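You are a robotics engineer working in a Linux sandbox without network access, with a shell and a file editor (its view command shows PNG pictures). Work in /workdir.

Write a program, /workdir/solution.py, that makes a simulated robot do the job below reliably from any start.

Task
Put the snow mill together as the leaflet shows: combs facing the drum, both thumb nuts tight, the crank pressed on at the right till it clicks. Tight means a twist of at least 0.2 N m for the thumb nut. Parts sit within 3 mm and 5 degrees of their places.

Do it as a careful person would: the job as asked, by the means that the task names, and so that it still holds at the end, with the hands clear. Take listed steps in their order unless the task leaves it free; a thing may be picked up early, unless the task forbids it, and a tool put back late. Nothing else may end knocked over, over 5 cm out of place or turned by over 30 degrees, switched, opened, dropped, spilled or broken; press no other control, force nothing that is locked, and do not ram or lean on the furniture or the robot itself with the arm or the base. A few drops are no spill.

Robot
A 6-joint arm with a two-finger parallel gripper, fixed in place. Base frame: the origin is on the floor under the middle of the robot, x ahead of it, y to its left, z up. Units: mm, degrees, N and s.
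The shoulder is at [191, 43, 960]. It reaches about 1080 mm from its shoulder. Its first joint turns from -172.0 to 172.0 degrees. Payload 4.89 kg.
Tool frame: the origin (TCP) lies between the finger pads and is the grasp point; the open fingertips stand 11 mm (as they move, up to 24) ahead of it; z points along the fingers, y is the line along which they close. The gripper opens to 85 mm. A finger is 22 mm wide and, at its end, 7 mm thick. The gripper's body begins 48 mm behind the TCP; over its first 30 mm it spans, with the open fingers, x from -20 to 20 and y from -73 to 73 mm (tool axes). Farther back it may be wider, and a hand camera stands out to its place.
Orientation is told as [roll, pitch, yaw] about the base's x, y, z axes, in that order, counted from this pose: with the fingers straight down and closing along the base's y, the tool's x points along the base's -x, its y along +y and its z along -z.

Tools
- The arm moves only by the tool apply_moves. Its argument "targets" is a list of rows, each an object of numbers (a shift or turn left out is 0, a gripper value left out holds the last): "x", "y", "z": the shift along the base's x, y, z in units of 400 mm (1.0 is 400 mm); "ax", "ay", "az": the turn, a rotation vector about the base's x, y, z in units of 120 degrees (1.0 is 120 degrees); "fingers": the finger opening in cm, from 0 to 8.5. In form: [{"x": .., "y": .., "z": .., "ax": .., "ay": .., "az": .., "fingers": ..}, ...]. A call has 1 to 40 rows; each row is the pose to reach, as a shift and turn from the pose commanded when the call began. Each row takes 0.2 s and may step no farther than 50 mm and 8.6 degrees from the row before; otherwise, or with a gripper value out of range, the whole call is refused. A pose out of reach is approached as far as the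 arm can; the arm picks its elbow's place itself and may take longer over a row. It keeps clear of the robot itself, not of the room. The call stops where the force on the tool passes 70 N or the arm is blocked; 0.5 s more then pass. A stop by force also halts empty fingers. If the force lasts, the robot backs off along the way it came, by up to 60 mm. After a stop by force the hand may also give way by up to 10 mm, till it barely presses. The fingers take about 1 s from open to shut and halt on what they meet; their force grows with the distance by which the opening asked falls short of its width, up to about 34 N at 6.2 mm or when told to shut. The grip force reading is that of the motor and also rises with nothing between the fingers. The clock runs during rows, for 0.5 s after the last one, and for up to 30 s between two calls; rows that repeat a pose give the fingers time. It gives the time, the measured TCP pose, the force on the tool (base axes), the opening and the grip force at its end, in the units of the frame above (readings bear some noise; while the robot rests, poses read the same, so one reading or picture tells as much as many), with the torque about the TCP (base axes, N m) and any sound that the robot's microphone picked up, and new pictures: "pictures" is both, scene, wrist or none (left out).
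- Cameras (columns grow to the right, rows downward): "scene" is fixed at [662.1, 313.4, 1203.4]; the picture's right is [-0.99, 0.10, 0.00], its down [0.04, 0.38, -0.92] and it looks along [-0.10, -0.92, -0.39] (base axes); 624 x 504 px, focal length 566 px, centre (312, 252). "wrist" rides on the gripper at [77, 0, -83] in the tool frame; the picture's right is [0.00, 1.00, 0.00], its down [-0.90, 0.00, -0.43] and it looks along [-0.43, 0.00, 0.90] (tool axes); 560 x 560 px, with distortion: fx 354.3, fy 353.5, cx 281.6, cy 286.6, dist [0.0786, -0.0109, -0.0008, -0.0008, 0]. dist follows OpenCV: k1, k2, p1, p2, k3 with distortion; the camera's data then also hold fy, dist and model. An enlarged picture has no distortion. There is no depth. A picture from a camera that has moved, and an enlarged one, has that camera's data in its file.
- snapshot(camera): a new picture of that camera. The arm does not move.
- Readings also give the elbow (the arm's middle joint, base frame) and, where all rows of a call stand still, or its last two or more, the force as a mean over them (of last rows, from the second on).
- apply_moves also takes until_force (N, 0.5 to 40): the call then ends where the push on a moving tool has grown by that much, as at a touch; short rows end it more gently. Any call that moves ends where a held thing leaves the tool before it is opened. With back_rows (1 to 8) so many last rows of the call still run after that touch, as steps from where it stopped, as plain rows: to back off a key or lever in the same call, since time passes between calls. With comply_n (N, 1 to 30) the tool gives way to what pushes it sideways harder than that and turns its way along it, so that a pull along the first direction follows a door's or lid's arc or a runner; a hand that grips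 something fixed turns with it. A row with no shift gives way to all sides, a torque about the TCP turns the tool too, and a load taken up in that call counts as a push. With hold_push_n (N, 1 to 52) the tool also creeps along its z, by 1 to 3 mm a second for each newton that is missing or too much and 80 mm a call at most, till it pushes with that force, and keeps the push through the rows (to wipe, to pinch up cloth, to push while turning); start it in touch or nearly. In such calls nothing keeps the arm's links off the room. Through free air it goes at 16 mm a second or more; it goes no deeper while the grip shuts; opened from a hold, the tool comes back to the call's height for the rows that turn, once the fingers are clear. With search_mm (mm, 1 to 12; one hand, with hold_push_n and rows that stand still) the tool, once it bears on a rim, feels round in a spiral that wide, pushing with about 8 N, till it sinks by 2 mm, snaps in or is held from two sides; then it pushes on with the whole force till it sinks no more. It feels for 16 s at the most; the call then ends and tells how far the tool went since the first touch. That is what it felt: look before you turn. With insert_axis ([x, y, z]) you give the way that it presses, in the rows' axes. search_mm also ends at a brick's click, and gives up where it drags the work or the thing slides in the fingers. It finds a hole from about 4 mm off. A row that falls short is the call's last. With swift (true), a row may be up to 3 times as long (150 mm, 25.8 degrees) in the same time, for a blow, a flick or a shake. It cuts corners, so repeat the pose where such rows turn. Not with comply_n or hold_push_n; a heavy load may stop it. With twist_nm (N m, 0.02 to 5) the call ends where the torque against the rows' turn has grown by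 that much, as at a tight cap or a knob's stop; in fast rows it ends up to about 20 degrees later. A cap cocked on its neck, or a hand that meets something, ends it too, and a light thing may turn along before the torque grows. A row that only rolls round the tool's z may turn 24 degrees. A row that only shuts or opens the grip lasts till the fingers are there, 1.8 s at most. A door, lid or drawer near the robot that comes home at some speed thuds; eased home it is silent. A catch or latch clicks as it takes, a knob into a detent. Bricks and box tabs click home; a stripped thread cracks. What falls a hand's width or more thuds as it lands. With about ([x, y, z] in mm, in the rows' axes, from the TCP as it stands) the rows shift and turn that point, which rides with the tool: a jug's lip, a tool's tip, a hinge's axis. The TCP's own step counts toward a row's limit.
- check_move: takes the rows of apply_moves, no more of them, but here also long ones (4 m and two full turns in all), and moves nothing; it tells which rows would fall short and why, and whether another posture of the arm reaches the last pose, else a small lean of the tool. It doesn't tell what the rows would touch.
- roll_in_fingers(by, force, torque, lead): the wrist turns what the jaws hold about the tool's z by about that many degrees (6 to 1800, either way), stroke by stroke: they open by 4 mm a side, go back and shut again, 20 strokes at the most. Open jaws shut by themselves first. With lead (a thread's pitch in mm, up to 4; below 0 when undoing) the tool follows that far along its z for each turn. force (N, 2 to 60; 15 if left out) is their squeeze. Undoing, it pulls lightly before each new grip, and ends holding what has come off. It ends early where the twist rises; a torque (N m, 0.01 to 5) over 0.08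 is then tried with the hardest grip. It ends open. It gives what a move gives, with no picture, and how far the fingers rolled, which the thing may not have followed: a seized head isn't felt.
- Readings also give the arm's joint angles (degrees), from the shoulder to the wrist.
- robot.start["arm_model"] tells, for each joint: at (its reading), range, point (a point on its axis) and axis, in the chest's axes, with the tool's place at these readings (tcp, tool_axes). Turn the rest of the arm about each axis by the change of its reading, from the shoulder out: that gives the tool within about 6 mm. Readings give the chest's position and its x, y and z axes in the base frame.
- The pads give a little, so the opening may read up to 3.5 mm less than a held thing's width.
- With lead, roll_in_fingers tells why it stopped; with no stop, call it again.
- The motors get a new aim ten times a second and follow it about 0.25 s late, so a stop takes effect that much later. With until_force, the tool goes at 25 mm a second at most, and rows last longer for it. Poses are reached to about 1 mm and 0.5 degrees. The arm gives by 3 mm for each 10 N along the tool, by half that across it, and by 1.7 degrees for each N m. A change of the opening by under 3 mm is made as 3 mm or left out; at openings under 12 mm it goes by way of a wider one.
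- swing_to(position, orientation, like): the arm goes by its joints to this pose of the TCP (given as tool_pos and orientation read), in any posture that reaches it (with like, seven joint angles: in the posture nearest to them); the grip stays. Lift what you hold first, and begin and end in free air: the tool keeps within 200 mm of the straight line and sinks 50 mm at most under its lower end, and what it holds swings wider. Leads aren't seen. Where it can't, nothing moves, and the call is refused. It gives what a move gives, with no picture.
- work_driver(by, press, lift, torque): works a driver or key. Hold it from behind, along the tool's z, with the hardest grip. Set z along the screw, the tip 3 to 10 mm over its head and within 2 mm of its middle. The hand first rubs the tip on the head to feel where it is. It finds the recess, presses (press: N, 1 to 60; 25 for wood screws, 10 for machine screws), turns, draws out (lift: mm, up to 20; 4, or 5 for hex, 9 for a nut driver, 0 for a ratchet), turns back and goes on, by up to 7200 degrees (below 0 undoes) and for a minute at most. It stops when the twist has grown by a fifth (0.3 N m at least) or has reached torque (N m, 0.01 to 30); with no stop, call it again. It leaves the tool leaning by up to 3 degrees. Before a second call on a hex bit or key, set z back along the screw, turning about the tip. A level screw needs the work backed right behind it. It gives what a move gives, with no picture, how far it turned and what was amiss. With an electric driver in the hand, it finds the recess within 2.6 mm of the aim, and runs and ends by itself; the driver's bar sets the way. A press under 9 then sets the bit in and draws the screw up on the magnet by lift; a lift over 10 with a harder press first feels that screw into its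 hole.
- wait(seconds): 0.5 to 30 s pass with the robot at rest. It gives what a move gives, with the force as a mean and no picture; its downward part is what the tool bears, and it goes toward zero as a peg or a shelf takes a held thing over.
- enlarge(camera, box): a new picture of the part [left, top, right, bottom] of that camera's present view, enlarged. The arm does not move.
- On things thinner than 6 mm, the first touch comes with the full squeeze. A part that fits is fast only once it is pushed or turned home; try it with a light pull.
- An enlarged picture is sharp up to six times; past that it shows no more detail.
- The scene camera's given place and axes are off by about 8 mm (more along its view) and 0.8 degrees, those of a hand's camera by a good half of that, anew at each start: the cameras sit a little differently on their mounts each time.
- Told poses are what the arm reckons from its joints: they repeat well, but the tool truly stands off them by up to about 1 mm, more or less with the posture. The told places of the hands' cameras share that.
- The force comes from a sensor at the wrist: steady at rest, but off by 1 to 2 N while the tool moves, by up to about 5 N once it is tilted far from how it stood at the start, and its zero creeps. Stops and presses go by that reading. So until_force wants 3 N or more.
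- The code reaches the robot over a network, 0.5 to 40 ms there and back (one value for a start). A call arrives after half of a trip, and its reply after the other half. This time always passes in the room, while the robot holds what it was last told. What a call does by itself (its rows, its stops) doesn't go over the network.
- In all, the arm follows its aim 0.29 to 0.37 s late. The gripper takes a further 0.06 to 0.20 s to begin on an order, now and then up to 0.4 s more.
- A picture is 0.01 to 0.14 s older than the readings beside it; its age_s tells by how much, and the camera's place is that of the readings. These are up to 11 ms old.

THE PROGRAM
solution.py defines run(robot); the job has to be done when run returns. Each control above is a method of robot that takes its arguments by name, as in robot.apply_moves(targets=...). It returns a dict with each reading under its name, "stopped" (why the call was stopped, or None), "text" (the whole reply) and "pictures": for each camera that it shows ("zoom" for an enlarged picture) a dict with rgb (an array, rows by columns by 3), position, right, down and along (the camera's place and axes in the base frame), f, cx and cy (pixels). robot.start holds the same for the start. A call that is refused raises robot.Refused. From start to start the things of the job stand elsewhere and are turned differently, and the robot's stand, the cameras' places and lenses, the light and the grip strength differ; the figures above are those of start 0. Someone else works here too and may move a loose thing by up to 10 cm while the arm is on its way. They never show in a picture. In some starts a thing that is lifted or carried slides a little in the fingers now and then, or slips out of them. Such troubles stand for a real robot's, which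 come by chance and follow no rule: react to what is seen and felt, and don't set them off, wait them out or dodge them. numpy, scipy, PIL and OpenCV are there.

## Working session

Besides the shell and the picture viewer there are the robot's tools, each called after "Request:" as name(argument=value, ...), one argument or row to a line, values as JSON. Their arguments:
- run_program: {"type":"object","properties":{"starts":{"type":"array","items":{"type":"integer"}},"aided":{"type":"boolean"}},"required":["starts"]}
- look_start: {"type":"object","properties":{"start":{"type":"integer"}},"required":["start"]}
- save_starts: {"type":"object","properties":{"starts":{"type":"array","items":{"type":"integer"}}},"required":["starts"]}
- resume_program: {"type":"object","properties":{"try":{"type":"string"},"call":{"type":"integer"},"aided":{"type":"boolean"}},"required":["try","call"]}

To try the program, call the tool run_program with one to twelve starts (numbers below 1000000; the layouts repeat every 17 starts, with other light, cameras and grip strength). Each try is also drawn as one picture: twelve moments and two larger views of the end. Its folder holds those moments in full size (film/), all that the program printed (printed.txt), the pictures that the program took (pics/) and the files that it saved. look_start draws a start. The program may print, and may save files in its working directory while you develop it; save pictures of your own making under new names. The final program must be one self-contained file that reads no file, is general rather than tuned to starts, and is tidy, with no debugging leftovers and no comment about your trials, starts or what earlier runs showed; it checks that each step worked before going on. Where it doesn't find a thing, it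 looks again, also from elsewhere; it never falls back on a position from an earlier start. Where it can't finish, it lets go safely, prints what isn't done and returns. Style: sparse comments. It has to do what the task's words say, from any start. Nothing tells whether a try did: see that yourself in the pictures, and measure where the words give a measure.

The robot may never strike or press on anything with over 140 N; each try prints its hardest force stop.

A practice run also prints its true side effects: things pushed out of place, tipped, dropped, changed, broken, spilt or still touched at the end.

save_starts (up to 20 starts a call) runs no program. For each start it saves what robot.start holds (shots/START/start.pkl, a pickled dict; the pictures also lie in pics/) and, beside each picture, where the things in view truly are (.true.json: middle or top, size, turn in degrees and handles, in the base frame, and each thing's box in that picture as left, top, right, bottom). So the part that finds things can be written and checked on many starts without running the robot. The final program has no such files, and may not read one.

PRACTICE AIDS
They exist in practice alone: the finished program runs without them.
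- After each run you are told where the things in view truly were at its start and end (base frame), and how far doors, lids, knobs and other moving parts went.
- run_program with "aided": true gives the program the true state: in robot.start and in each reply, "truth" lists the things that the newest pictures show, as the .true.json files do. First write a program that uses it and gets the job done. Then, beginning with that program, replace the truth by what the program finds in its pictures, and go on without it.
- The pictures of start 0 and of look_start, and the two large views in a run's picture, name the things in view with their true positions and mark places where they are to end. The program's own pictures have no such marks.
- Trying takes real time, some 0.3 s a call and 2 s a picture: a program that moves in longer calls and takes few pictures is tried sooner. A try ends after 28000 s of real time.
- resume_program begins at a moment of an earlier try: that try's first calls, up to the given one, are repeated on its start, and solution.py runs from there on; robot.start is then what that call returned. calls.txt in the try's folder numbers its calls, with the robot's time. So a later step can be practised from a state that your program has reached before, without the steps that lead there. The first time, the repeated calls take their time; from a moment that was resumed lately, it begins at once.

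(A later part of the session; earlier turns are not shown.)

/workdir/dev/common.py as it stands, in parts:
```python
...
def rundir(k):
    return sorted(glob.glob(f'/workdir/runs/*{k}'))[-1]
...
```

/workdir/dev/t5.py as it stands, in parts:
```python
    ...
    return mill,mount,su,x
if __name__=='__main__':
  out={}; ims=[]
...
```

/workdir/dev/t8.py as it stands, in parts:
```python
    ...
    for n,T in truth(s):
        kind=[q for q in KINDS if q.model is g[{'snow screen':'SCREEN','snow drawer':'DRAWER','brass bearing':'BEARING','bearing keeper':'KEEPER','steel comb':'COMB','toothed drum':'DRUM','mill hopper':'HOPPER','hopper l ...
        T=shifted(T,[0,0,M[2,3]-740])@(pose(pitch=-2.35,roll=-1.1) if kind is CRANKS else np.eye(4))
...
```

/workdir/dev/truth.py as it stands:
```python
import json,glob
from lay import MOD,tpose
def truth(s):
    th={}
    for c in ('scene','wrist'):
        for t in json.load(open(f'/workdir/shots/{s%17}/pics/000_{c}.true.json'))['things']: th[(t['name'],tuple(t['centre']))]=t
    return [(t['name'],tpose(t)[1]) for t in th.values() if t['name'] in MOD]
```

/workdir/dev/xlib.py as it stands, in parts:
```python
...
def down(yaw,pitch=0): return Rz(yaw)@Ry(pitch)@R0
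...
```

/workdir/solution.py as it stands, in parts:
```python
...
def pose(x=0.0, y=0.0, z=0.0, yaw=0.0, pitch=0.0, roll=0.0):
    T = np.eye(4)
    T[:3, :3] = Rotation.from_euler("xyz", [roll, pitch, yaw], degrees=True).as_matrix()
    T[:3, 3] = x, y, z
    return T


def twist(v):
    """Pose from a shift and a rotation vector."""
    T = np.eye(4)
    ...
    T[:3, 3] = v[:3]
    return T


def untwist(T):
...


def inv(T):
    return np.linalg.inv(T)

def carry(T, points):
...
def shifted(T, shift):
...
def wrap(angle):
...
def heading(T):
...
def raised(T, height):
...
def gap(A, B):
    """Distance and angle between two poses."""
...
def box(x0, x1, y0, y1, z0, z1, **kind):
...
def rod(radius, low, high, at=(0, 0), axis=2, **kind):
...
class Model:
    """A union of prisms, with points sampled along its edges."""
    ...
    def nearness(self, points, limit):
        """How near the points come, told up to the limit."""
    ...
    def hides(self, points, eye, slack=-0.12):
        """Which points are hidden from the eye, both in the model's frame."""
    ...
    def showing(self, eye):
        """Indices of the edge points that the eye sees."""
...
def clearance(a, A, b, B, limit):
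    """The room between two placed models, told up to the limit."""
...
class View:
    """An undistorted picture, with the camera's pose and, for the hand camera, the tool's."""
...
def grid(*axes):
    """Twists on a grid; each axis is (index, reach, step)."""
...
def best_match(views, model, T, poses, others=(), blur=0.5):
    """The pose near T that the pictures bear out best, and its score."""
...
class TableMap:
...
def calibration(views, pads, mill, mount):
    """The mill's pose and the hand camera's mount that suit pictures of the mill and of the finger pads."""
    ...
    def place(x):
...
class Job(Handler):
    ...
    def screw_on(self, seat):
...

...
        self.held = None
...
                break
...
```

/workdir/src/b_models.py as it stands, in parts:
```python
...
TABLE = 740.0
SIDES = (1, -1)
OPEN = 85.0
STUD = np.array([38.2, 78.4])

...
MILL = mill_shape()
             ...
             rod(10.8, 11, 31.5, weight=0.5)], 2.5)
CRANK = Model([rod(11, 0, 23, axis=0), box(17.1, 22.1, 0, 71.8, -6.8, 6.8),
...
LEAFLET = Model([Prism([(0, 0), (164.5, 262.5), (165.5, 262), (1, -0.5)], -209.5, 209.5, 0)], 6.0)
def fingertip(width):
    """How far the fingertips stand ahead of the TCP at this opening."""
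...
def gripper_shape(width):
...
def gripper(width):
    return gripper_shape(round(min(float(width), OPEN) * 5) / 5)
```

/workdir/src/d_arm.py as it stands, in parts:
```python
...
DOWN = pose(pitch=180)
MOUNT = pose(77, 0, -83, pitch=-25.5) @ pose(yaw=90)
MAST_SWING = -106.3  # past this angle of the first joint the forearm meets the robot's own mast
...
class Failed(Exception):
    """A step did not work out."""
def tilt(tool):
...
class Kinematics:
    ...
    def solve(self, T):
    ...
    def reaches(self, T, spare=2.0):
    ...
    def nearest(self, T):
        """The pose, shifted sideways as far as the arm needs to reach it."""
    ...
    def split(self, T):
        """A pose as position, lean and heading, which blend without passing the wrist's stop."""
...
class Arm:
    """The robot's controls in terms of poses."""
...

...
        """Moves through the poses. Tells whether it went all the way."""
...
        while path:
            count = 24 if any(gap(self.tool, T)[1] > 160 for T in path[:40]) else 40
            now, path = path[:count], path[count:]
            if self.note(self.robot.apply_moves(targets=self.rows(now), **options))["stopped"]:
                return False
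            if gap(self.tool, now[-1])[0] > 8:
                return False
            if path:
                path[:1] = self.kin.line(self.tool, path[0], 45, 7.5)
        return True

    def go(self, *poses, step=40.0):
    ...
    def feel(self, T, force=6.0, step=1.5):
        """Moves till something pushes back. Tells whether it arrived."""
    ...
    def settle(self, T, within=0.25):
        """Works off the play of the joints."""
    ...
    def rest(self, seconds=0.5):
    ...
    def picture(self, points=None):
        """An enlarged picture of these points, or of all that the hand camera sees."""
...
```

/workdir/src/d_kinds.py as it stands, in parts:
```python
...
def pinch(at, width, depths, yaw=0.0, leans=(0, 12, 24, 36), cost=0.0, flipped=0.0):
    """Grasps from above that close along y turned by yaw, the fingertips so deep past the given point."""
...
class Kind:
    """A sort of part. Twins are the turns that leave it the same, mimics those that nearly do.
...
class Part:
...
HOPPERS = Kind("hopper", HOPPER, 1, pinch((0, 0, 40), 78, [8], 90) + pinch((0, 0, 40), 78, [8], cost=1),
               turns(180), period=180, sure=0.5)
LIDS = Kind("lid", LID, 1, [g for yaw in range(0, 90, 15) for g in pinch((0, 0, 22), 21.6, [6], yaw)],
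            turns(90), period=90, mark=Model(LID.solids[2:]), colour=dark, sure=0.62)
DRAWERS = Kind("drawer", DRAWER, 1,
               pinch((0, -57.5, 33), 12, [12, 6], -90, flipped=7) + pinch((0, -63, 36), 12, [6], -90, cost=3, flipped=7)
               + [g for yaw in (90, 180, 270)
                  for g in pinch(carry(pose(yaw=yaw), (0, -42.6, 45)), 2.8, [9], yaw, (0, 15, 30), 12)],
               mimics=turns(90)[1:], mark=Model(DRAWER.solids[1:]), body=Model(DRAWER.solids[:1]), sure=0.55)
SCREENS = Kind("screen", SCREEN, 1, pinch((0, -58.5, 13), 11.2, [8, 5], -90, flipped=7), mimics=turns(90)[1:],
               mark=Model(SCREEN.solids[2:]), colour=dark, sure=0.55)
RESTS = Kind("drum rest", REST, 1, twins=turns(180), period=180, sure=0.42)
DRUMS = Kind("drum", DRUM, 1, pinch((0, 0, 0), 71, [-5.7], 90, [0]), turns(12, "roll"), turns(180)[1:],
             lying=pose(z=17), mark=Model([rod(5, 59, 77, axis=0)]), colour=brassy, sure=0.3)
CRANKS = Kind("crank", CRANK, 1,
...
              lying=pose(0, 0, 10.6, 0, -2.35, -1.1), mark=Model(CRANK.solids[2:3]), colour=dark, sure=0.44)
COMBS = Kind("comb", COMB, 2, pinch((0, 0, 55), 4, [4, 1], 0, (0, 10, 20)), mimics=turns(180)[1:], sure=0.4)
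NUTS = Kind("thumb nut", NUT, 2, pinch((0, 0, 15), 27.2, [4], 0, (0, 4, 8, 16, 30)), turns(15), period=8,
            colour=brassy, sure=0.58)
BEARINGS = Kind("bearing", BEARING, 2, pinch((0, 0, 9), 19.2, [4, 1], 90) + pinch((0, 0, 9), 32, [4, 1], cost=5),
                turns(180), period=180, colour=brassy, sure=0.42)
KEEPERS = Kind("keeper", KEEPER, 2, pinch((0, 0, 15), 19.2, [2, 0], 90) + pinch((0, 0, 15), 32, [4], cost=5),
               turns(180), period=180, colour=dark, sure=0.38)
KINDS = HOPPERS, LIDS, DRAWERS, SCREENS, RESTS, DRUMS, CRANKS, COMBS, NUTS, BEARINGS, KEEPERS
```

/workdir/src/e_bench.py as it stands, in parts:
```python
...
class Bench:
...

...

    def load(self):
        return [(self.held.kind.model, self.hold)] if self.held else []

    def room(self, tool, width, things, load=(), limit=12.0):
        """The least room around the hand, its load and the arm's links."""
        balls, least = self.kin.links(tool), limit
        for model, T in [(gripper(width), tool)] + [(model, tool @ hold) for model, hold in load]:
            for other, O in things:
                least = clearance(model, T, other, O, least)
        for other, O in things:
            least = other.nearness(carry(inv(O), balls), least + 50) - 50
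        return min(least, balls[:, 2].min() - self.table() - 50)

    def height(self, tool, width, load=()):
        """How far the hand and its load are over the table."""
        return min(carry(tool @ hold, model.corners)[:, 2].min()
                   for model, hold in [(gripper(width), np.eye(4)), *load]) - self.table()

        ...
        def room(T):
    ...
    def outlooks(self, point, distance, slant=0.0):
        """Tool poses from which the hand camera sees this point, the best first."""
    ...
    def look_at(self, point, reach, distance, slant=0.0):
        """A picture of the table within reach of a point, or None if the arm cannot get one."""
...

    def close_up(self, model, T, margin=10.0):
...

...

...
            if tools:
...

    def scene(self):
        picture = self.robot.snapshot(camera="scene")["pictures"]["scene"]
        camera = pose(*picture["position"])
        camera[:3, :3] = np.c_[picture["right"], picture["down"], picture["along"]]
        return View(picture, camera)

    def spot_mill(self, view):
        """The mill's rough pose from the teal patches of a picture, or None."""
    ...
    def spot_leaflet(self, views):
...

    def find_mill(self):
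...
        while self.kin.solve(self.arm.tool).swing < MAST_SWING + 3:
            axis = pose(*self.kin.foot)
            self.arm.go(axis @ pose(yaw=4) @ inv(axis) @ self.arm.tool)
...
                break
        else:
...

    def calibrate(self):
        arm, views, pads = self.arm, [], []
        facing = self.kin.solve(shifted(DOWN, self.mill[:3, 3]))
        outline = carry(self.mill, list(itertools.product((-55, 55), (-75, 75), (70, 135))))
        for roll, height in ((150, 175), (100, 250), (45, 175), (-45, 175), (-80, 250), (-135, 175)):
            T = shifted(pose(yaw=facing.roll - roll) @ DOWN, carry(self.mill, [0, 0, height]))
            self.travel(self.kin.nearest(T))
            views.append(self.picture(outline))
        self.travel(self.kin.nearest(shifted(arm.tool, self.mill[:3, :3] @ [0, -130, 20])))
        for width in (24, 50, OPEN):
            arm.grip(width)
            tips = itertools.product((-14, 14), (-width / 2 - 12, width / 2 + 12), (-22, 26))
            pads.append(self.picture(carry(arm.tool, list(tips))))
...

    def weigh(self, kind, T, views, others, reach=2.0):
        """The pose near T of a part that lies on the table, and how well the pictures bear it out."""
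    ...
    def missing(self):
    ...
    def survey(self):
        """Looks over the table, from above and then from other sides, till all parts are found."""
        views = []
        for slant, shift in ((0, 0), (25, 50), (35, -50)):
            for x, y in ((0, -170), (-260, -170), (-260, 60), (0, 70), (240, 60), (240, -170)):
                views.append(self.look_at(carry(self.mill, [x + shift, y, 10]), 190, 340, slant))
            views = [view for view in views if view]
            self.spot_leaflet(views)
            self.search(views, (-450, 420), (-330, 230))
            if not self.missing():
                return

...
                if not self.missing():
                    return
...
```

View /workdir/v/t.png

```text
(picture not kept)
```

```bash
cd /workdir && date && python - <<'E'
p='src/b_models.py'; s=open(p).read()
s=s.replace("""box(17.1, 22.1, 0, 71.8, -6.8, 6.8),
               rod(10.9, 29, 56.5, (64.3, 0), 0, weight=0.6), rod(7, 22.1, 59.5, (64.3, 0), 0, weight=0)], 1.5)""",
"""box(17.1, 22.1, 0, 71.8, -6.8, 6.8),
               rod(10.9, 29, 56.5, (64.6, 0), 0, weight=0.4), rod(6.5, 22.1, 59.5, (64.6, 0), 0, weight=0)], 1.5)""")
s=s.replace("gripper_shape(round(float(width) * 5) / 5)","gripper_shape(round(min(float(width), OPEN) * 5) / 5)")
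s=s.replace("SIDES = (1, -1)\n","SIDES = (1, -1)\nOPEN = 85.0\n")
open(p,'w').write(s)
p='src/d_arm.py'; s=open(p).read()
s=s.replace("OPEN = 85.0\n","")
s=s.replace('''    def follow(self, poses, step=40.0, **options):
        """Moves through the poses. Tells whether it went all the way."""
        path = self.kin.path([self.tool, *poses], step, min(7.0, step))''','''    def follow(self, poses, step=40.0, turn=7.0, **options):
        """Moves through the poses. Tells whether it went all the way."""
        path = self.kin.path([self.tool, *poses], step, turn)''')
open(p,'w').write(s)
p='src/d_kinds.py'; s=open(p).read()
a=s.index('CRANKS = '); b=s.index('COMBS = ')
s=s[:a]+'''CRANKS = Kind("crank", CRANK, 1,
              pinch((11.3, 30.6, 0), 82.8, [6], 180, [0], flipped=20)
              + pinch((3.5, 0, 0), 22, [5], 180, (0, 10), 12) + pinch((19.6, 32, 0), 5, [5], 90, (0, 12), 12),
              lying=pose(0, 0, 10.6, 0, -2.35, -1.1), mark=Model(CRANK.solids[2:3]), colour=dark, sure=0.44)
'''+s[b:]
open(p,'w').write(s)

p='src/e_bench.py'; s=open(p).read()
s=s.replace('''    def load(self):''','''    def table(self):
        return TABLE if self.mill is None else self.mill[2, 3]

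    def load(self):''')
s=s.replace("balls[:, 2].min() - self.mill[2, 3] - 50","balls[:, 2].min() - self.table() - 50").replace("*load]) - self.mill[2, 3]","*load]) - self.table()")
a=s.index('    def find_mill'); b=s.index('    def calibrate')
s=s[:a]+'''    def find_mill(self):
        """Spots the mill with the room's camera or by looking round, and then from above."""
        while self.kin.solve(self.arm.tool).swing < MAST_SWING + 3:
            axis = pose(*self.kin.foot)
            self.arm.go(axis @ pose(yaw=4) @ inv(axis) @ self.arm.tool)
        points = (carry(pose(yaw=swing), [780, 0, TABLE]) for swing in (-45, -20, -70, 10, 45, 75))
        for view in itertools.chain([self.scene()], (self.look_at(point, 380, 520) for point in points)):
            self.mill = self.spot_mill(view) if view else None
            if self.mill is not None:
                break
        else:
            raise Failed("the mill is not in sight")
        self.spot_leaflet([view])
        for slant in (0, 15, 25):
            near = self.look_at(carry(self.mill, [0, 0, 60]), 230, 330, slant)
            mill = self.spot_mill(near) if near else None
            if mill is not None:
                self.mill = mill
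                return self.spot_leaflet([view, near])

'''+s[b:]
s=s.replace('''        self.mill, arm.mount, support = calibration(views, pads, self.mill, arm.mount)
        print("CAL", untwist(self.mill), untwist(inv(MOUNT) @ arm.mount), support)
''','''        mill, mount, support = calibration(views, pads, self.mill, arm.mount)
        print("CAL", untwist(mill), untwist(inv(MOUNT) @ mount), support)
        if support < 0.6:
            raise Failed("the pictures of the mill do not agree")
        self.mill, arm.mount = mill, mount
''')
s=s.replace('''    def scene(self):''','''    def close_up(self, model, T, margin=10.0):
        return self.picture(carry(T, list(itertools.product(*zip(model.low - margin, model.high + margin)))))

    def in_sight(self, model, T, others, tool):
        """The length of a model's edges that the hand camera would see from this pose."""
        camera = tool @ self.arm.mount
        index = model.showing(carry(inv(T), camera[:3, 3]))
        points = carry(T, model.points[index])
        local = carry(inv(camera), points)
        seen = np.abs(local[:, :2]).max(1) < 0.7 * local[:, 2]
        for other, O in [*others, (gripper(self.arm.width), tool)]:
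            seen[seen] = ~other.hides(carry(inv(O), points[seen]), carry(inv(O), camera[:3, 3]), 0.2)
        return model.weights[index][seen].sum()

    def inspect(self, model, T, others, move=False):
        """A close picture of a placed model, from elsewhere if too little of it shows from here."""
        if move or self.in_sight(model, T, others, self.arm.tool) < 70:
            tools = [U for slant in (0, 35)
                     for U in itertools.islice(self.outlooks(carry(T, model.middle), 210, slant), 24)
                     if gap(U, self.arm.tool)[1] > 25]
            if tools:
                self.travel(max(tools, key=lambda U: self.in_sight(model, T, others, U)))
        return self.close_up(model, T)

    def scene(self):''')
s=s.replace('''            if not self.missing():
                return
''','''            if not self.missing():
                return

    def find_again(self, point):
        """Looks for missing parts around a point, and then all over the table."""
        views, (x, y, _) = [], carry(inv(self.mill), point)
        for slant, dx, dy in ((0, 0, 0), (25, 0, -40), (0, 70, 30), (0, -70, 30)):
            view = self.look_at(carry(self.mill, [x + dx, y + dy, 10]), 170, 300, slant)
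            views += [view] if view else []
            if len(views) > 1:
                self.search(views, (x - 190, x + 190), (y - 190, y + 190))
                if not self.missing():
                    return
        self.survey()
''')
open(p,'w').write(s)
E
cat > src/f_hands.py <<'E'


# ---------------------------------------------------------------- picking and placing

LIFT = 72.0

Plan = collections.namedtuple("Plan", "cost part grasp pick opening hold way")


class Handler(Bench):
    """Picks parts up and sets them down. A way is a list of part poses in the mill's frame."""

    def __init__(self, robot):
        super().__init__(robot)
        self.ground, self.reserved = None, []
        self.way_out, self.last_seen, self.gripped = [], None, 0.0

    def rising(self, tool):
        return [tool] + [self.kin.nearest(raised(tool, rise)) for rise in (8, 18, 30, 45, LIFT)]

    def loose(self):
        return [p for p in self.parts if not p.seated and p.kind is not RESTS]

    def taking(self, part, grasp, things):
        """The easiest tool pose for this grasp, as (cost, pose, opening), or None."""
        tools = [part.pose @ twin @ inv(grasp.hold) for twin in part.kind.twins]
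        for tool in sorted((tool for tool in tools if tilt(tool) < 52), key=self.kin.effort):
            if not all(self.kin.reaches(raised(tool, rise)) for rise in (0, 18)) or self.height(tool, grasp.width) < 1.5:
                continue
            for cost, extra in ((0, 16), (2, 8)):
                opening = min(OPEN, grasp.width + extra)
                if all(self.room(T, opening, things, limit=4) > 3 - cost / 2
                       and clearance(gripper(opening), T, part.kind.model, part.pose, 2) > 0.7 for T in self.rising(tool)):
                    return self.kin.effort(tool) + cost, tool, opening
        return None

    def sweep(self, way, hold):
        tools = [self.mill @ T @ inv(hold) for T in way]
        return tools[:1] + self.kin.path(tools, 12)

    def passes(self, part, hold, width, way, without=(), margin=0.5):
        """Whether the hand can bring a part along its way and let go of it there."""
        tools = self.sweep(way, hold)
        if not all(self.kin.reaches(T) and self.height(T, width) > margin for T in tools):
            return False
        things = self.things([part, *without])
        loose = [(p.kind.model, p.pose) for p in self.loose() if p is not part and p not in without]
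        return (all(self.room(T, width + 5, things, limit=1) > margin for T in self.rising(tools[-1]))
                and all(self.room(T, width, things, limit=1) > margin for T in tools[::-1])
                and all(self.room(T, width, loose, [(part.kind.model, hold)], 6) > 5 for T in tools))

    def plan(self, parts, ways, without=(), steep=52):
        """The cheapest plan to bring one of these parts along one of the ways, the first preferred, or None."""
        options, takes, best = [], {}, None
        for part in parts:
            for grasp in part.kind.grasps:
                least = min(tilt(part.pose @ twin @ inv(grasp.hold)) for twin in part.kind.twins)
                for (rank, way), twin in itertools.product(enumerate(ways), part.kind.twins if least < 52 else ()):
                    end = self.mill @ way[-1] @ inv(grasp.hold @ twin)
                    if tilt(end) < steep and self.kin.reaches(end):
                        cost = grasp.cost + least / 6 + self.kin.effort(end) + rank / 12
                        options.append((cost, least, part, grasp, grasp.hold @ twin, way))
        for cost, least, part, grasp, hold, way in sorted(options, key=lambda o: o[0]):
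            if best and cost >= best.cost:
                break
            key = id(part), id(grasp)
            if key not in takes:
                takes[key] = self.taking(part, grasp, self.things([part, *without]))
            if takes[key]:
                effort, pick, opening = takes[key]
                cost += effort - least / 6
                if (not best or cost < best.cost - 0.3) and self.passes(part, hold, grasp.width, way, without):
                    best = Plan(cost, part, grasp, pick, opening, hold, way)
        return best

    def lose(self, part, why):
        self.parts.remove(part)
        self.held, self.last_seen = None, part.pose[:3, 3]
        raise Failed(f"the {part.kind.name} {why}")

    def check_grip(self):
        if self.held and self.arm.width < self.gripped - min(3.5, self.gripped / 2):
            self.held.pose = self.arm.tool @ self.hold
            self.lose(self.held, "slipped out of the fingers")

    def locate(self, part):
        """Corrects a lying part's pose by a close picture."""
        view = self.close_up(part.kind.model, part.pose)
        T, score = self.weigh(part.kind, part.pose, [view], self.things([part]), 4)
        print("  locate", part.kind.name, round(score, 2), untwist(inv(part.pose) @ T))
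        if score < 0.9 * part.kind.sure:
            self.lose(part, "is no longer there")
        part.pose = T

    def pick(self, plan):
        """Looks once more, grips the part and lifts it."""
        arm, part = self.arm, plan.part
        grasp = inv(part.pose) @ plan.pick
        self.travel(self.rising(plan.pick)[-1])
        arm.grip(OPEN if self.room(arm.tool, OPEN, self.things(), limit=6) > 5 else plan.opening)
        self.locate(part)
        tool = part.pose @ grasp
        if gap(tool, plan.pick)[0] > 4:
            raise Failed(f"the {part.kind.name} lies otherwise than thought")
        arm.grip(plan.opening)
        self.way_out = self.rising(tool)[2:]
        if not (arm.follow(self.way_out[-2::-1], 5, until_force=5) and self.straddle(tool)):
            self.lose(part, "is not where the fingers went for it")
        arm.grip(0)
        print("  grip", part.kind.name, arm.width, plan.grasp.width, arm.force)
        if not -min(4, plan.grasp.width / 2) < arm.width - plan.grasp.width < 2:
            arm.grip(plan.opening)
            self.lose(part, "was missed by the fingers")
        self.held, self.gripped = part, arm.width
        self.hold = centred(inv(arm.tool) @ tool @ plan.hold, plan.hold)
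        self.leave()
        self.check_grip()

    def straddle(self, tool):
        """Lowers the open fingers over the last stretch, edging sideways if one of them lands on the part."""
        for side in (0, 0.8, -0.8):
            T = tool @ pose(y=side)
            self.arm.settle(raised(T, 18))
            if self.arm.feel(T, 5, 1.5):
                self.arm.settle(T)
                return True
        return False

    def leave(self):
        """Takes the hand back out of a tight place."""
        way, self.way_out = self.way_out, []
        if way:
            self.arm.go(way[0], step=6)
            self.arm.go(*way[1:] or way, step=20)

    def regard(self):
        """Finds how the part sits in the fingers."""
        arm, model = self.arm, self.held.kind.model
        view, T = self.close_up(model, arm.tool @ self.hold), arm.tool @ self.hold
        self.check_grip()
        pads, found = arm.tool @ pose(z=fingertip(arm.width) - 5), []
        search = pads @ grid((0, 8, 1), (2, 8, 1), (4, 14, 2)) @ inv(pads) @ T
        for guess, bonus in ((T, 1.12), (best_match([view], model, T, search, blur=0.7)[0], 1)):
            U = refine([view], model, guess, [1, 0.4, 0.7, 0.6, 2, 0.6], axes=pads)[0]
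            found.append((bonus * best_match([view], model, U, U[None], blur=0.4)[1], U))
        score, U = max(found, key=lambda f: f[0])
        print("  regard", np.array([f[0] for f in found]), untwist(inv(pads) @ U @ inv(T) @ pads), arm.force)
        self.hold = inv(arm.tool) @ U

    def mill_here(self):
        """The mill's pose as the camera sees it from where the hand stands."""
        view = self.picture(carry(self.mill, list(itertools.product((-55, 55), (-65, 65), (60, 125)))))
        others = self.things()[1:] + [(model, self.arm.tool @ hold) for model, hold in self.load()]
        T, support = refine([view], MILL, self.mill, [0.6, 0.6, 0.3, 0.05, 0.05, 0.15], others, (1.2, 0.7, 0.4, 0.2))
        print("  mill", untwist(inv(self.mill) @ T), round(support, 2))
        return T if support > 0.4 else self.mill

    def let_go(self, extra=6.0):
        self.check_grip()
        self.held.pose, self.held = self.arm.tool @ self.hold, None
        self.arm.grip(self.arm.width + extra)
        self.way_out = self.rising(self.arm.tool)[2:]
        self.leave()

    def spots(self, part, lying, keep_off=()):
        """Free places on the table for a part in this attitude, the roomy and the near ones first."""
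        model, things = part.kind.model, self.things([part]) + self.reserved + list(keep_off)
        now = carry(inv(self.mill), part.pose[:3, 3])[:2]
        places = [p for p in itertools.product(range(-400, 400, 20), range(-280, 200, 20))
                  if cv2.pointPolygonTest(self.ground, p, True) > min(model.radius - 25, 25)
                  and self.kin.solve(shifted(DOWN, carry(self.mill, [*p, 0]))).spare.min() > 50]
        centre, taken = carry(lying, model.middle) * [1, 1, 0], []
        for margin, (x, y) in itertools.product((45, 25, 12), sorted(places, key=lambda p: np.linalg.norm(p - now))):
            post = carry(self.mill, [[x, y, 5]])
            if (any(np.hypot(x - a, y - b) < 45 for a, b in taken)
                    or any(other.nearness(carry(inv(O), post), margin) < margin for other, O in things)):
                continue
            for yaw in range(0, 360, 30):
                T = pose(x, y, 0, yaw) @ pose(*-centre) @ lying
                if all(clearance(model, self.mill @ T, *thing, margin) >= margin for thing in things):
                    taken.append((x, y))
                    yield T

    def set_down(self, spot):
        """Lowers the held part till the table bears it."""
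        arm, part = self.arm, self.held
        self.travel(self.kin.nearest(self.mill @ raised(spot, LIFT) @ inv(self.hold)))
        self.regard()
        tool, self.way_out = self.mill @ spot @ inv(self.hold), [arm.tool]
        if not arm.feel(raised(tool, 5), 5, 4):
            self.reserved.append((part.kind.model, self.mill @ spot))
            raise Failed(f"something lies where the {part.kind.name} was to be put down")
        arm.feel(raised(tool, -1.5), 3, 0.7)
        self.let_go()
        part.pose = self.mill @ spot

    def put_back(self):
        """Sets the held part down anywhere."""
        part = self.held
        part.pose = self.arm.tool @ self.hold
        for spot in itertools.islice(self.spots(part, part.kind.lying), 100):
            if self.passes(part, self.hold, self.arm.width, [raised(spot, 20), spot]):
                return self.set_down(spot)
        raise Failed(f"no place to put the {part.kind.name} down")

    def prepare(self, parts, ways, steep=52, patience=2):
        """A plan, after moving aside the loose parts that stand in its way, or None."""
        for _ in range(6):
            plan = self.plan(parts, ways, steep=steep)
            if plan or not patience:
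                return plan
            plan = self.plan(parts, ways, self.loose(), steep)
            if not plan:
                return None
            shapes = [(gripper(plan.opening), T) for T in self.rising(plan.pick)]
            for T in self.sweep(plan.way, plan.hold):
                shapes += [(gripper(plan.grasp.width + 5), T), (plan.part.kind.model, T @ plan.hold)]
            blocker = min((p for p in self.loose() if p is not plan.part),
                          key=lambda p: min(clearance(p.kind.model, p.pose, *shape, 60) for shape in shapes))
            if not self.park(blocker, self.spots(blocker, blocker.kind.lying, shapes), patience - 1):
                return None
        return None

    def park(self, part, spots, patience=1):
        """Moves a part to one of these places. Tells whether it could."""
        plan = self.prepare([part], [[raised(T, 20), T] for T in itertools.islice(spots, 36)], patience=patience)
        if plan:
            print("park", part.kind.name, untwist(plan.way[-1]).round(), round(plan.cost, 1))
            self.pick(plan)
            self.set_down(plan.way[-1])
        return bool(plan)

    def regrasp(self, part, ways, steep):
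        """Lays a part so that it can be taken as its ways need. Tells whether it could."""
        spots = (T for T in itertools.islice(self.spots(part, part.kind.lying), 36)
                 if self.plan([Part(part.kind, self.mill @ T)], ways, [part], steep))
        return self.park(part, spots)

    def fetch(self, kind, ways, steep=52):
        """Brings a part of this kind to the start of one of the ways, and tells which."""
        if self.held and self.held.kind is not kind:
            self.put_back()
        if not self.held:
            for _ in range(3):
                parts = [p for p in self.loose() if p.kind is kind]
                plan = self.prepare(parts, ways, steep)
                if plan or not any(self.regrasp(part, ways, steep) for part in parts):
                    break
            if not plan:
                raise Failed(f"no way to bring the {kind.name} to the mill")
            print("fetch", kind.name, round(plan.cost, 1), round(tilt(plan.pick)), plan.opening)
            self.pick(plan)
            ways = [plan.way]
        for way in ways:
            if self.passes(self.held, self.hold, self.arm.width, way, margin=-1.5):
                self.travel(self.mill @ way[0] @ inv(self.hold))
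                self.regard()
                if self.passes(self.held, self.hold, self.arm.width, way, margin=-1.5):
                    return way
        self.put_back()
        raise Failed(f"the {kind.name} has slid in the fingers")

    def recover(self, keep_hold):
        """Gets the hand clear and every part accounted for."""
        self.leave()
        self.check_grip()
        if self.held and not keep_hold:
            self.put_back()
        if self.missing():
            self.arm.grip(OPEN)
            self.find_again(self.last_seen)
        if self.missing():
            raise Failed("not found: " + ", ".join(kind.name for kind in self.missing()))


def centred(hold, planned):
    """A hold after the pads have squared the part up: only what lies in their plane is left of its offset."""
    return twist(untwist(hold @ inv(planned)) * [1, 0, 1, 0, 1, 0]) @ planned
E
cat > src/g_job.py <<'E'


# ---------------------------------------------------------------- the job

RUNWAY = Model([box(-60, 75, -200, -60, 0, 60)])
CRANK_ROOM = Model([box(60, 140, -75, 75, 0, 60)])
TIPS = np.array([(x, y, fingertip(0) - z) for x, z in ((-11, 2.7), (-8.5, 0), (8.5, 0), (11, 2.7)) for y in (-6.6, 6.6)])
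PITCH = 1.0
TIGHT = 0.3


def feel_round(depth_at, enough, tries=14):
    """Tries small sideways offsets, near the best so far, till one lets the part in. Gives it, or None."""
    untried = [np.array(cell) * 0.55 for cell in itertools.product(range(-4, 5), repeat=2)]
    best, least = np.zeros(2), np.inf
    for _ in range(tries):
        untried.sort(key=lambda c: np.linalg.norm(c - best) + 0.3 * np.linalg.norm(c))
        offset = untried.pop(0)
        left = depth_at(offset)
        if left < enough:
            return offset
        if left < least - 1.2:
            best, least = offset, left
    return None


class Job(Handler):
    def __init__(self, robot):
        super().__init__(robot)
        self.started = None

    def aim(self, mill, T):
        return mill @ T @ inv(self.hold)

    def pusher(self, part, home, point, direction, run_up):
        """The tool poses at the start and the end of a push that ends on this point of the mill's frame."""
        options, others = [], self.things([part])
        for side, lean, yaw in itertools.product(range(0, 360, 45), (0, 15, 25, 35, 45), range(0, 360, 90)):
            turned = pose(yaw=side) @ pose(pitch=lean) @ pose(yaw=yaw - side) @ DOWN
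            tips = carry(turned, TIPS)
            lead = tips[tips @ direction > (tips @ direction).max() - 0.5].mean(0)
            start, near, end = (self.mill @ shifted(turned, point - back * direction - lead) for back in (run_up, 3, 0))
            if self.kin.reaches(start) and self.kin.reaches(end):
                options.append((self.kin.effort(end), start, near, end))
        for _, start, near, end in sorted(options, key=lambda o: o[0]):
            if (self.room(end, 0, others, limit=3) > 2 and self.height(end, 0) > 5
                    and self.room(near, 0, [(part.kind.model, self.mill @ home)], limit=3) > 1.5
                    and all(self.room(T, 0, self.things(), limit=3) > 2 for T in self.rising(start))):
                return start, end
        raise Failed(f"no room to push the {part.kind.name}")

    def push(self, part, home, point, direction, run_up, force):
        """Pushes a part home with the shut fingertips. Tells how far short they stopped."""
        arm, direction = self.arm, np.array(direction, float)
        start, end = self.pusher(part, home, carry(home, point), direction, run_up)
        along = self.mill[:3, :3] @ direction
        arm.grip(0)
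        self.travel(start)
        self.way_out = [start] + self.rising(start)[3:]
        if arm.feel(shifted(end, -7 * along), force, 3):
            arm.feel(shifted(end, 3 * along), force, 0.7)
        short = (end - arm.tool)[:3, 3] @ along
        print("  push", round(tilt(end)), short, arm.force)
        part.pose = shifted(self.mill @ home, -max(0.0, short - 2) * along)
        self.leave()
        return short

    def offset(self, part, seat, axis=2, move=False):
        """How far a picture shows the part from its seat, looking mainly along one axis; None if it is not there."""
        model, T, others = part.kind.model, self.mill @ seat, self.things([part])
        view = self.inspect(model, T, others, move)
        U = best_match([view], model, T, T @ grid((axis, 14, 1)), others, 0.7)[0]
        sigma = np.r_[0.5 + 1.5 * np.eye(3)[axis], 1, 1, 1]
        U, support = refine([view], model, U, sigma, others, axes=shifted(self.mill, carry(U, model.middle) - self.mill[:3, 3]))
        print("  confirm", part.kind.name, untwist(inv(T) @ U), round(support, 2),
              round(best_match([view], model, U, U[None], others)[1], 2))
        return inv(T) @ U if support > 0.55 else None

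    def confirm(self, part, seat, axis=2):
        """Looks, twice if need be, whether the part sits in its place."""
        for move in (False, True):
            off = self.offset(part, seat, axis, move)
            if off is not None and gap(off, np.eye(4))[0] < 2.2 and gap(off, np.eye(4))[1] < 3.5:
                part.pose, part.seated = self.mill @ seat, True
                return
        if off is None:
            self.lose(part, "is not in its place")
        part.pose = self.mill @ seat @ off
        raise Failed(f"the {part.kind.name} does not sit right")

    def slide_in(self, kind, way, home, handle):
        """Starts the drawer or the screen into the bay by its handle, and pushes it home."""
        arm = self.arm
        if not self.started:
            self.fetch(kind, [way])
            self.way_out = [arm.tool]
            if not arm.follow([self.aim(self.mill, T) for T in way[1:-1]], 4, until_force=5):
                raise Failed(f"the {kind.name} met something on its way")
            self.regard()
            mill = self.mill_here()
            self.way_out = [self.aim(mill, T) for T in way[-2::-1]]

            def left(offset):
                start, end = (self.aim(mill, shifted(T, [offset[0], 0, offset[1]])) for T in way[-2:])
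                arm.settle(start)
                arm.feel(end, 5, 1.5)
                self.check_grip()
                print("  slid", offset, gap(arm.tool, end))
                return gap(arm.tool, end)[0]

            if feel_round(left, 3, 6) is None:
                raise Failed(f"the {kind.name} does not slide in")
            self.started = self.held
            self.let_go()
        part = self.started
        run_up = np.linalg.norm((self.mill @ home - part.pose)[:3, 3]) + 9
        if self.push(part, home, handle, (0, 1, 0), run_up, 7) > 4:
            raise Failed(f"the {kind.name} does not go home")
        self.confirm(part, home, 1)

    def lower(self, mill, seat, entry, end):
        """Lowers the held part to a height over its seat; on the rim, it feels round for the opening."""
        arm, self.way_out = self.arm, [self.arm.tool]

        def left(offset):
            above, inside, near, last = (self.aim(mill, shifted(seat, (*offset, rise)))
                                         for rise in (entry + 2.5, max(entry - 6, end + 3), end + 3, end))
            arm.settle(above)
            if arm.feel(inside, 4, 0.7) and arm.feel(near, 6, 2):
                arm.feel(last, 4, 0.6)
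            self.check_grip()
            print("  lower", offset, untwist(inv(seat) @ inv(mill) @ arm.tool @ self.hold))
            return (arm.tool - last)[2, 3]

        if feel_round(left, 3) is None:
            raise Failed(f"the {self.held.kind.name} does not go in")

    def drop_in(self, kind, seat, entry, end=-1.0, top=0.0):
        self.fetch(kind, [[raised(seat, max(entry, top) + 8), raised(seat, max(end, 0.5))]])
        part = self.held
        self.lower(self.mill_here(), seat, entry, end)
        self.let_go(5)
        self.confirm(part, seat)

    def screw_on(self, seat):
        """Sets a nut on its stud and turns it down, stroke by stroke, till it is tight."""
        arm = self.arm
        self.fetch(NUTS, [[raised(seat, 20), raised(seat, 0.5)]], steep=9)
        part, mill, width = self.held, self.mill_here(), self.gripped
        self.lower(mill, seat, 11.2, 5.5)
        stud = shifted(mill, (arm.tool @ self.hold - mill)[:3, 3])
        grasp, things = inv(stud) @ arm.tool, self.things()
        travel = (stud - mill @ seat)[2, 3]

        def tool(angle, turned):
            return stud @ pose(z=-min(travel, PITCH * turned / 360), yaw=angle) @ grasp

        def free(angle):
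            return (abs(self.kin.solve(arm.tool).roll - angle) < 160
                    and all(self.kin.reaches(T) and self.room(T, width + 8, things, limit=1) > 0.5
                            for T in (tool(angle, 0), tool(angle, 1e4))))

        first, last = (max([0, *itertools.takewhile(free, range(s * 10, s * 200, s * 10))], key=abs) for s in SIDES)
        print("  span", first, last, travel)
        angle, turned, snug = 0.0, 0.0, False
        self.held = None
        while turned < 4500:
            stops = np.linspace(angle, last, 2 + int(angle - last) // 20)[1:]
            done = not arm.follow([tool(a, turned + angle - a) for a in stops], turn=1.5 if snug else 7,
                                  twist_nm=TIGHT if snug else 0.08)
            now = angle + wrap(heading(inv(stud) @ arm.tool @ inv(grasp)) - (angle + last) / 2) - (angle - last) / 2
            turned += angle - now
            print("  stroke", round(now), round(turned), arm.force, arm.reply["moment"], arm.width)
            if done and snug:
                break
            snug = snug or done
            arm.grip(width + 8)
            arm.go(*(tool(a, turned) for a in np.linspace(now, first, 2 + int(first - now) // 20)[1:]))
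            arm.settle(tool(first, turned))
            arm.grip(0)
            angle = first
        arm.grip(width + 8)
        self.way_out = self.rising(arm.tool)[2:]
        self.leave()
        self.confirm(part, seat)

    def press_on(self):
        """Slides the crank onto the shaft and presses till it clicks."""
        arm = self.arm
        way = self.fetch(CRANKS, [[pose(86, 0, 100, roll=roll), pose(58.5, 0, 100, roll=roll)] for roll in (12, 20, 28)])
        part, mill = self.held, self.mill_here()
        self.way_out, inward = [arm.tool], -mill[:3, 0]

        def at(x, offset):
            return self.aim(mill, shifted(way[0], [x - way[0][0, 3], *offset]))

        def left(offset):
            arm.settle(at(80, offset))
            arm.feel(at(66, offset), 5, 0.7)
            self.check_grip()
            print("  crank", offset, untwist(inv(mill) @ arm.tool @ self.hold))
            return (at(66, offset) - arm.tool)[:3, 3] @ inward

        offset = feel_round(left, 4)
        if offset is None:
            raise Failed("the crank does not go onto the shaft")
        T0 = arm.tool
        for k in range(1, 22):
            arm.follow([shifted(T0, 0.8 * k * inward)], 1.0)
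            print("  crank", k, untwist(inv(mill) @ arm.tool @ self.hold), mill[:3, :3].T @ arm.force, arm.reply["moment"])
            if abs(arm.force @ inward) > 35:
                break
        arm.go(shifted(arm.tool, -0.5 * inward))
        self.let_go()
        self.close_up(CRANK, part.pose)
        arm.rest(5)
        self.close_up(CRANK, self.mill @ pose(58, 0, 100, roll=-90))

    def look_round(self):
        self.find_mill()
        self.calibrate()
        self.survey()
        if self.missing():
            raise Failed("not found: " + ", ".join(kind.name for kind in self.missing()))
        self.ground = cv2.convexHull(np.float32([carry(inv(self.mill), p.pose[:3, 3])[:2] for p in self.parts]))
        self.reserved = [(RUNWAY, self.mill), (CRANK_ROOM, self.mill)]

    def steps(self):
        """The leaflet's steps: a name, a method and its arguments."""
        yield "drawer", self.slide_in, DRAWERS, [
            pose(24, -112, 90), pose(24, -112, 45), pose(0, -112, 30), pose(0, -112, 7.5), pose(0, -58, 7.5)
        ], pose(0, 0.5, 5.8), (0, -63.6, 30)
        yield "screen", self.slide_in, SCREENS, [
            pose(26, -100, 90), pose(26, -100, 78), pose(0, -100, 74), pose(0, -97, 66.9), pose(0, -54, 66.9)
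        ], pose(0, 0.2, 66.4), (0, -68.5, 9)
        for s, side in zip(SIDES, ("right", "left")):
            yield f"{side} bearing", self.drop_in, BEARINGS, pose(s * 46.2, 0, 84.7), 36
        for yaw, side in ((180, "back"), (0, "front")):
            yield f"{side} comb", self.drop_in, COMBS, pose(yaw=yaw) @ pose(0, -31.3, 78.4), 42
        yield "drum", self.drop_in, DRUMS, pose(0, 0, 100), 25, -1.0, 45
        for s, side in zip(SIDES, ("right", "left")):
            yield f"{side} keeper", self.drop_in, KEEPERS, pose(s * 46.2, 0, 100.7), 20, 4.3
        yield "hopper", self.drop_in, HOPPERS, pose(0, 0, 120.2), 14.4
        for s, side in zip(SIDES, ("back", "front")):
            yield f"{side} thumb nut", self.screw_on, pose(*s * STUD, 123.5)
        yield "crank", self.press_on
        yield "lid", self.drop_in, LIDS, pose(0, 0, 162.2), 7.6

    def attempt(self, step, *arguments):
        """Does a step, trying again after each mishap."""
        self.started = None
        for count in range(8):
            try:
                self.recover(keep_hold=count % 2 == 1)
                return step(*arguments)
            except Failed as failure:
                reason = failure
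        raise reason


def run(robot):
    job = Job(robot)
    job.look_round()
    for name, step, *arguments in job.steps():
        job.attempt(step, *arguments)
E
cat > dev/hooks.py <<'E'


# ---- dev hooks
import sys as _sys, pickle as _pickle, time as _time, traceback as _tb, builtins as _b
np.set_printoptions(suppress=True, linewidth=200, precision=2)
_LOG = {"views": [], "fits": [], "states": [], "calls": 0}
def print(*a, **k):
    if a and str(a[0]) == "  search": _LOG["quiet"] = True
    if not _LOG.get("quiet"):
        _b.print(*a, **k, file=open("log.txt", "a"))
        if a and (not str(a[0]).startswith(("  ", "fetch", "park", "CAL")) or str(a[0]).startswith("   !")): _b.print(*a, **k)
    else:
        _b.print(*a, **k, file=open("search.txt", "a"))
        if not a: _LOG["quiet"] = False
_View = View.__init__
def _init(self, picture, camera, tool=None, width=None):
    _View(self, picture, camera, tool, width)
    self.id = len(_LOG["views"])
    _LOG["views"].append(dict(jpg=cv2.imencode(".png", self.rgb)[1], f=picture["f"], cx=picture["cx"], cy=picture["cy"], camera=camera, tool=tool, width=width))
View.__init__ = _init
_refine = refine
def refine(views, model, T, *a, **k):
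    out = _refine(views, model, T, *a, **k)
    name = next((n for n, v in globals().items() if v is model), None)
    _LOG["fits"].append(([(v.id, v.camera) for v in views], name, T, out[0], out[1]))
    return out
class _Count:
    def __init__(self, robot): self._r = robot
    def __getattr__(self, n):
        v = getattr(self._r, n)
        if n in ("start", "Refused"): return v
        def f(*a, **k):
            _LOG["calls"] += 1
            return v(*a, **k)
        return f
_run = run
def run(robot):
    t = _time.process_time()
    try:
        _run(_Count(robot))
    except Exception:
        e = _sys.exc_info(); print("FAILED", repr(e[1]), [(f.name, f.lineno) for f in _tb.extract_tb(e[2])][1:])
    finally:
        print("cpu", round(_time.process_time() - t))
        _pickle.dump(_LOG, open("log.pkl", "wb"))
def _finit(self, *a):
    Exception.__init__(self, *a); print("   !", *a, f"(call {_LOG['calls']}, view {len(_LOG['views'])})")
Failed.__init__ = _finit
_note = Arm.note
def _nnote(self, reply):
    skip = ("text", "time_s", "tool_pos", "orientation", "force", "moment", "width", "grip_force", "joint angles", "elbow", "pictures", "mean force", "chest position", "chest axes", "arm_model", "truth", "joints allow a turn about the tool's z of")
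    extra = {k: v for k, v in reply.items() if k not in skip and v and not k.startswith("stopped in") and "changed by as much as was asked" not in str(v)}
    if extra: print("   ~", reply["time_s"], _LOG["calls"], str(extra)[:300])
    return _note(self, reply)
Arm.note = _nnote
_cp = Arm.can_pass
def _ncp(self, poses):
    ok = _cp(self, poses)
    if not ok: print("   cannot pass", _LOG["calls"])
    return ok
Arm.can_pass = _ncp
_attempt = Job.attempt
def _nattempt(self, step, *a):
    if self.mill is not None and self.parts:
        _LOG["states"].append(dict(call=_LOG["calls"], mill=self.mill, leaflet=self.leaflet, mount=self.arm.mount, ground=self.ground,
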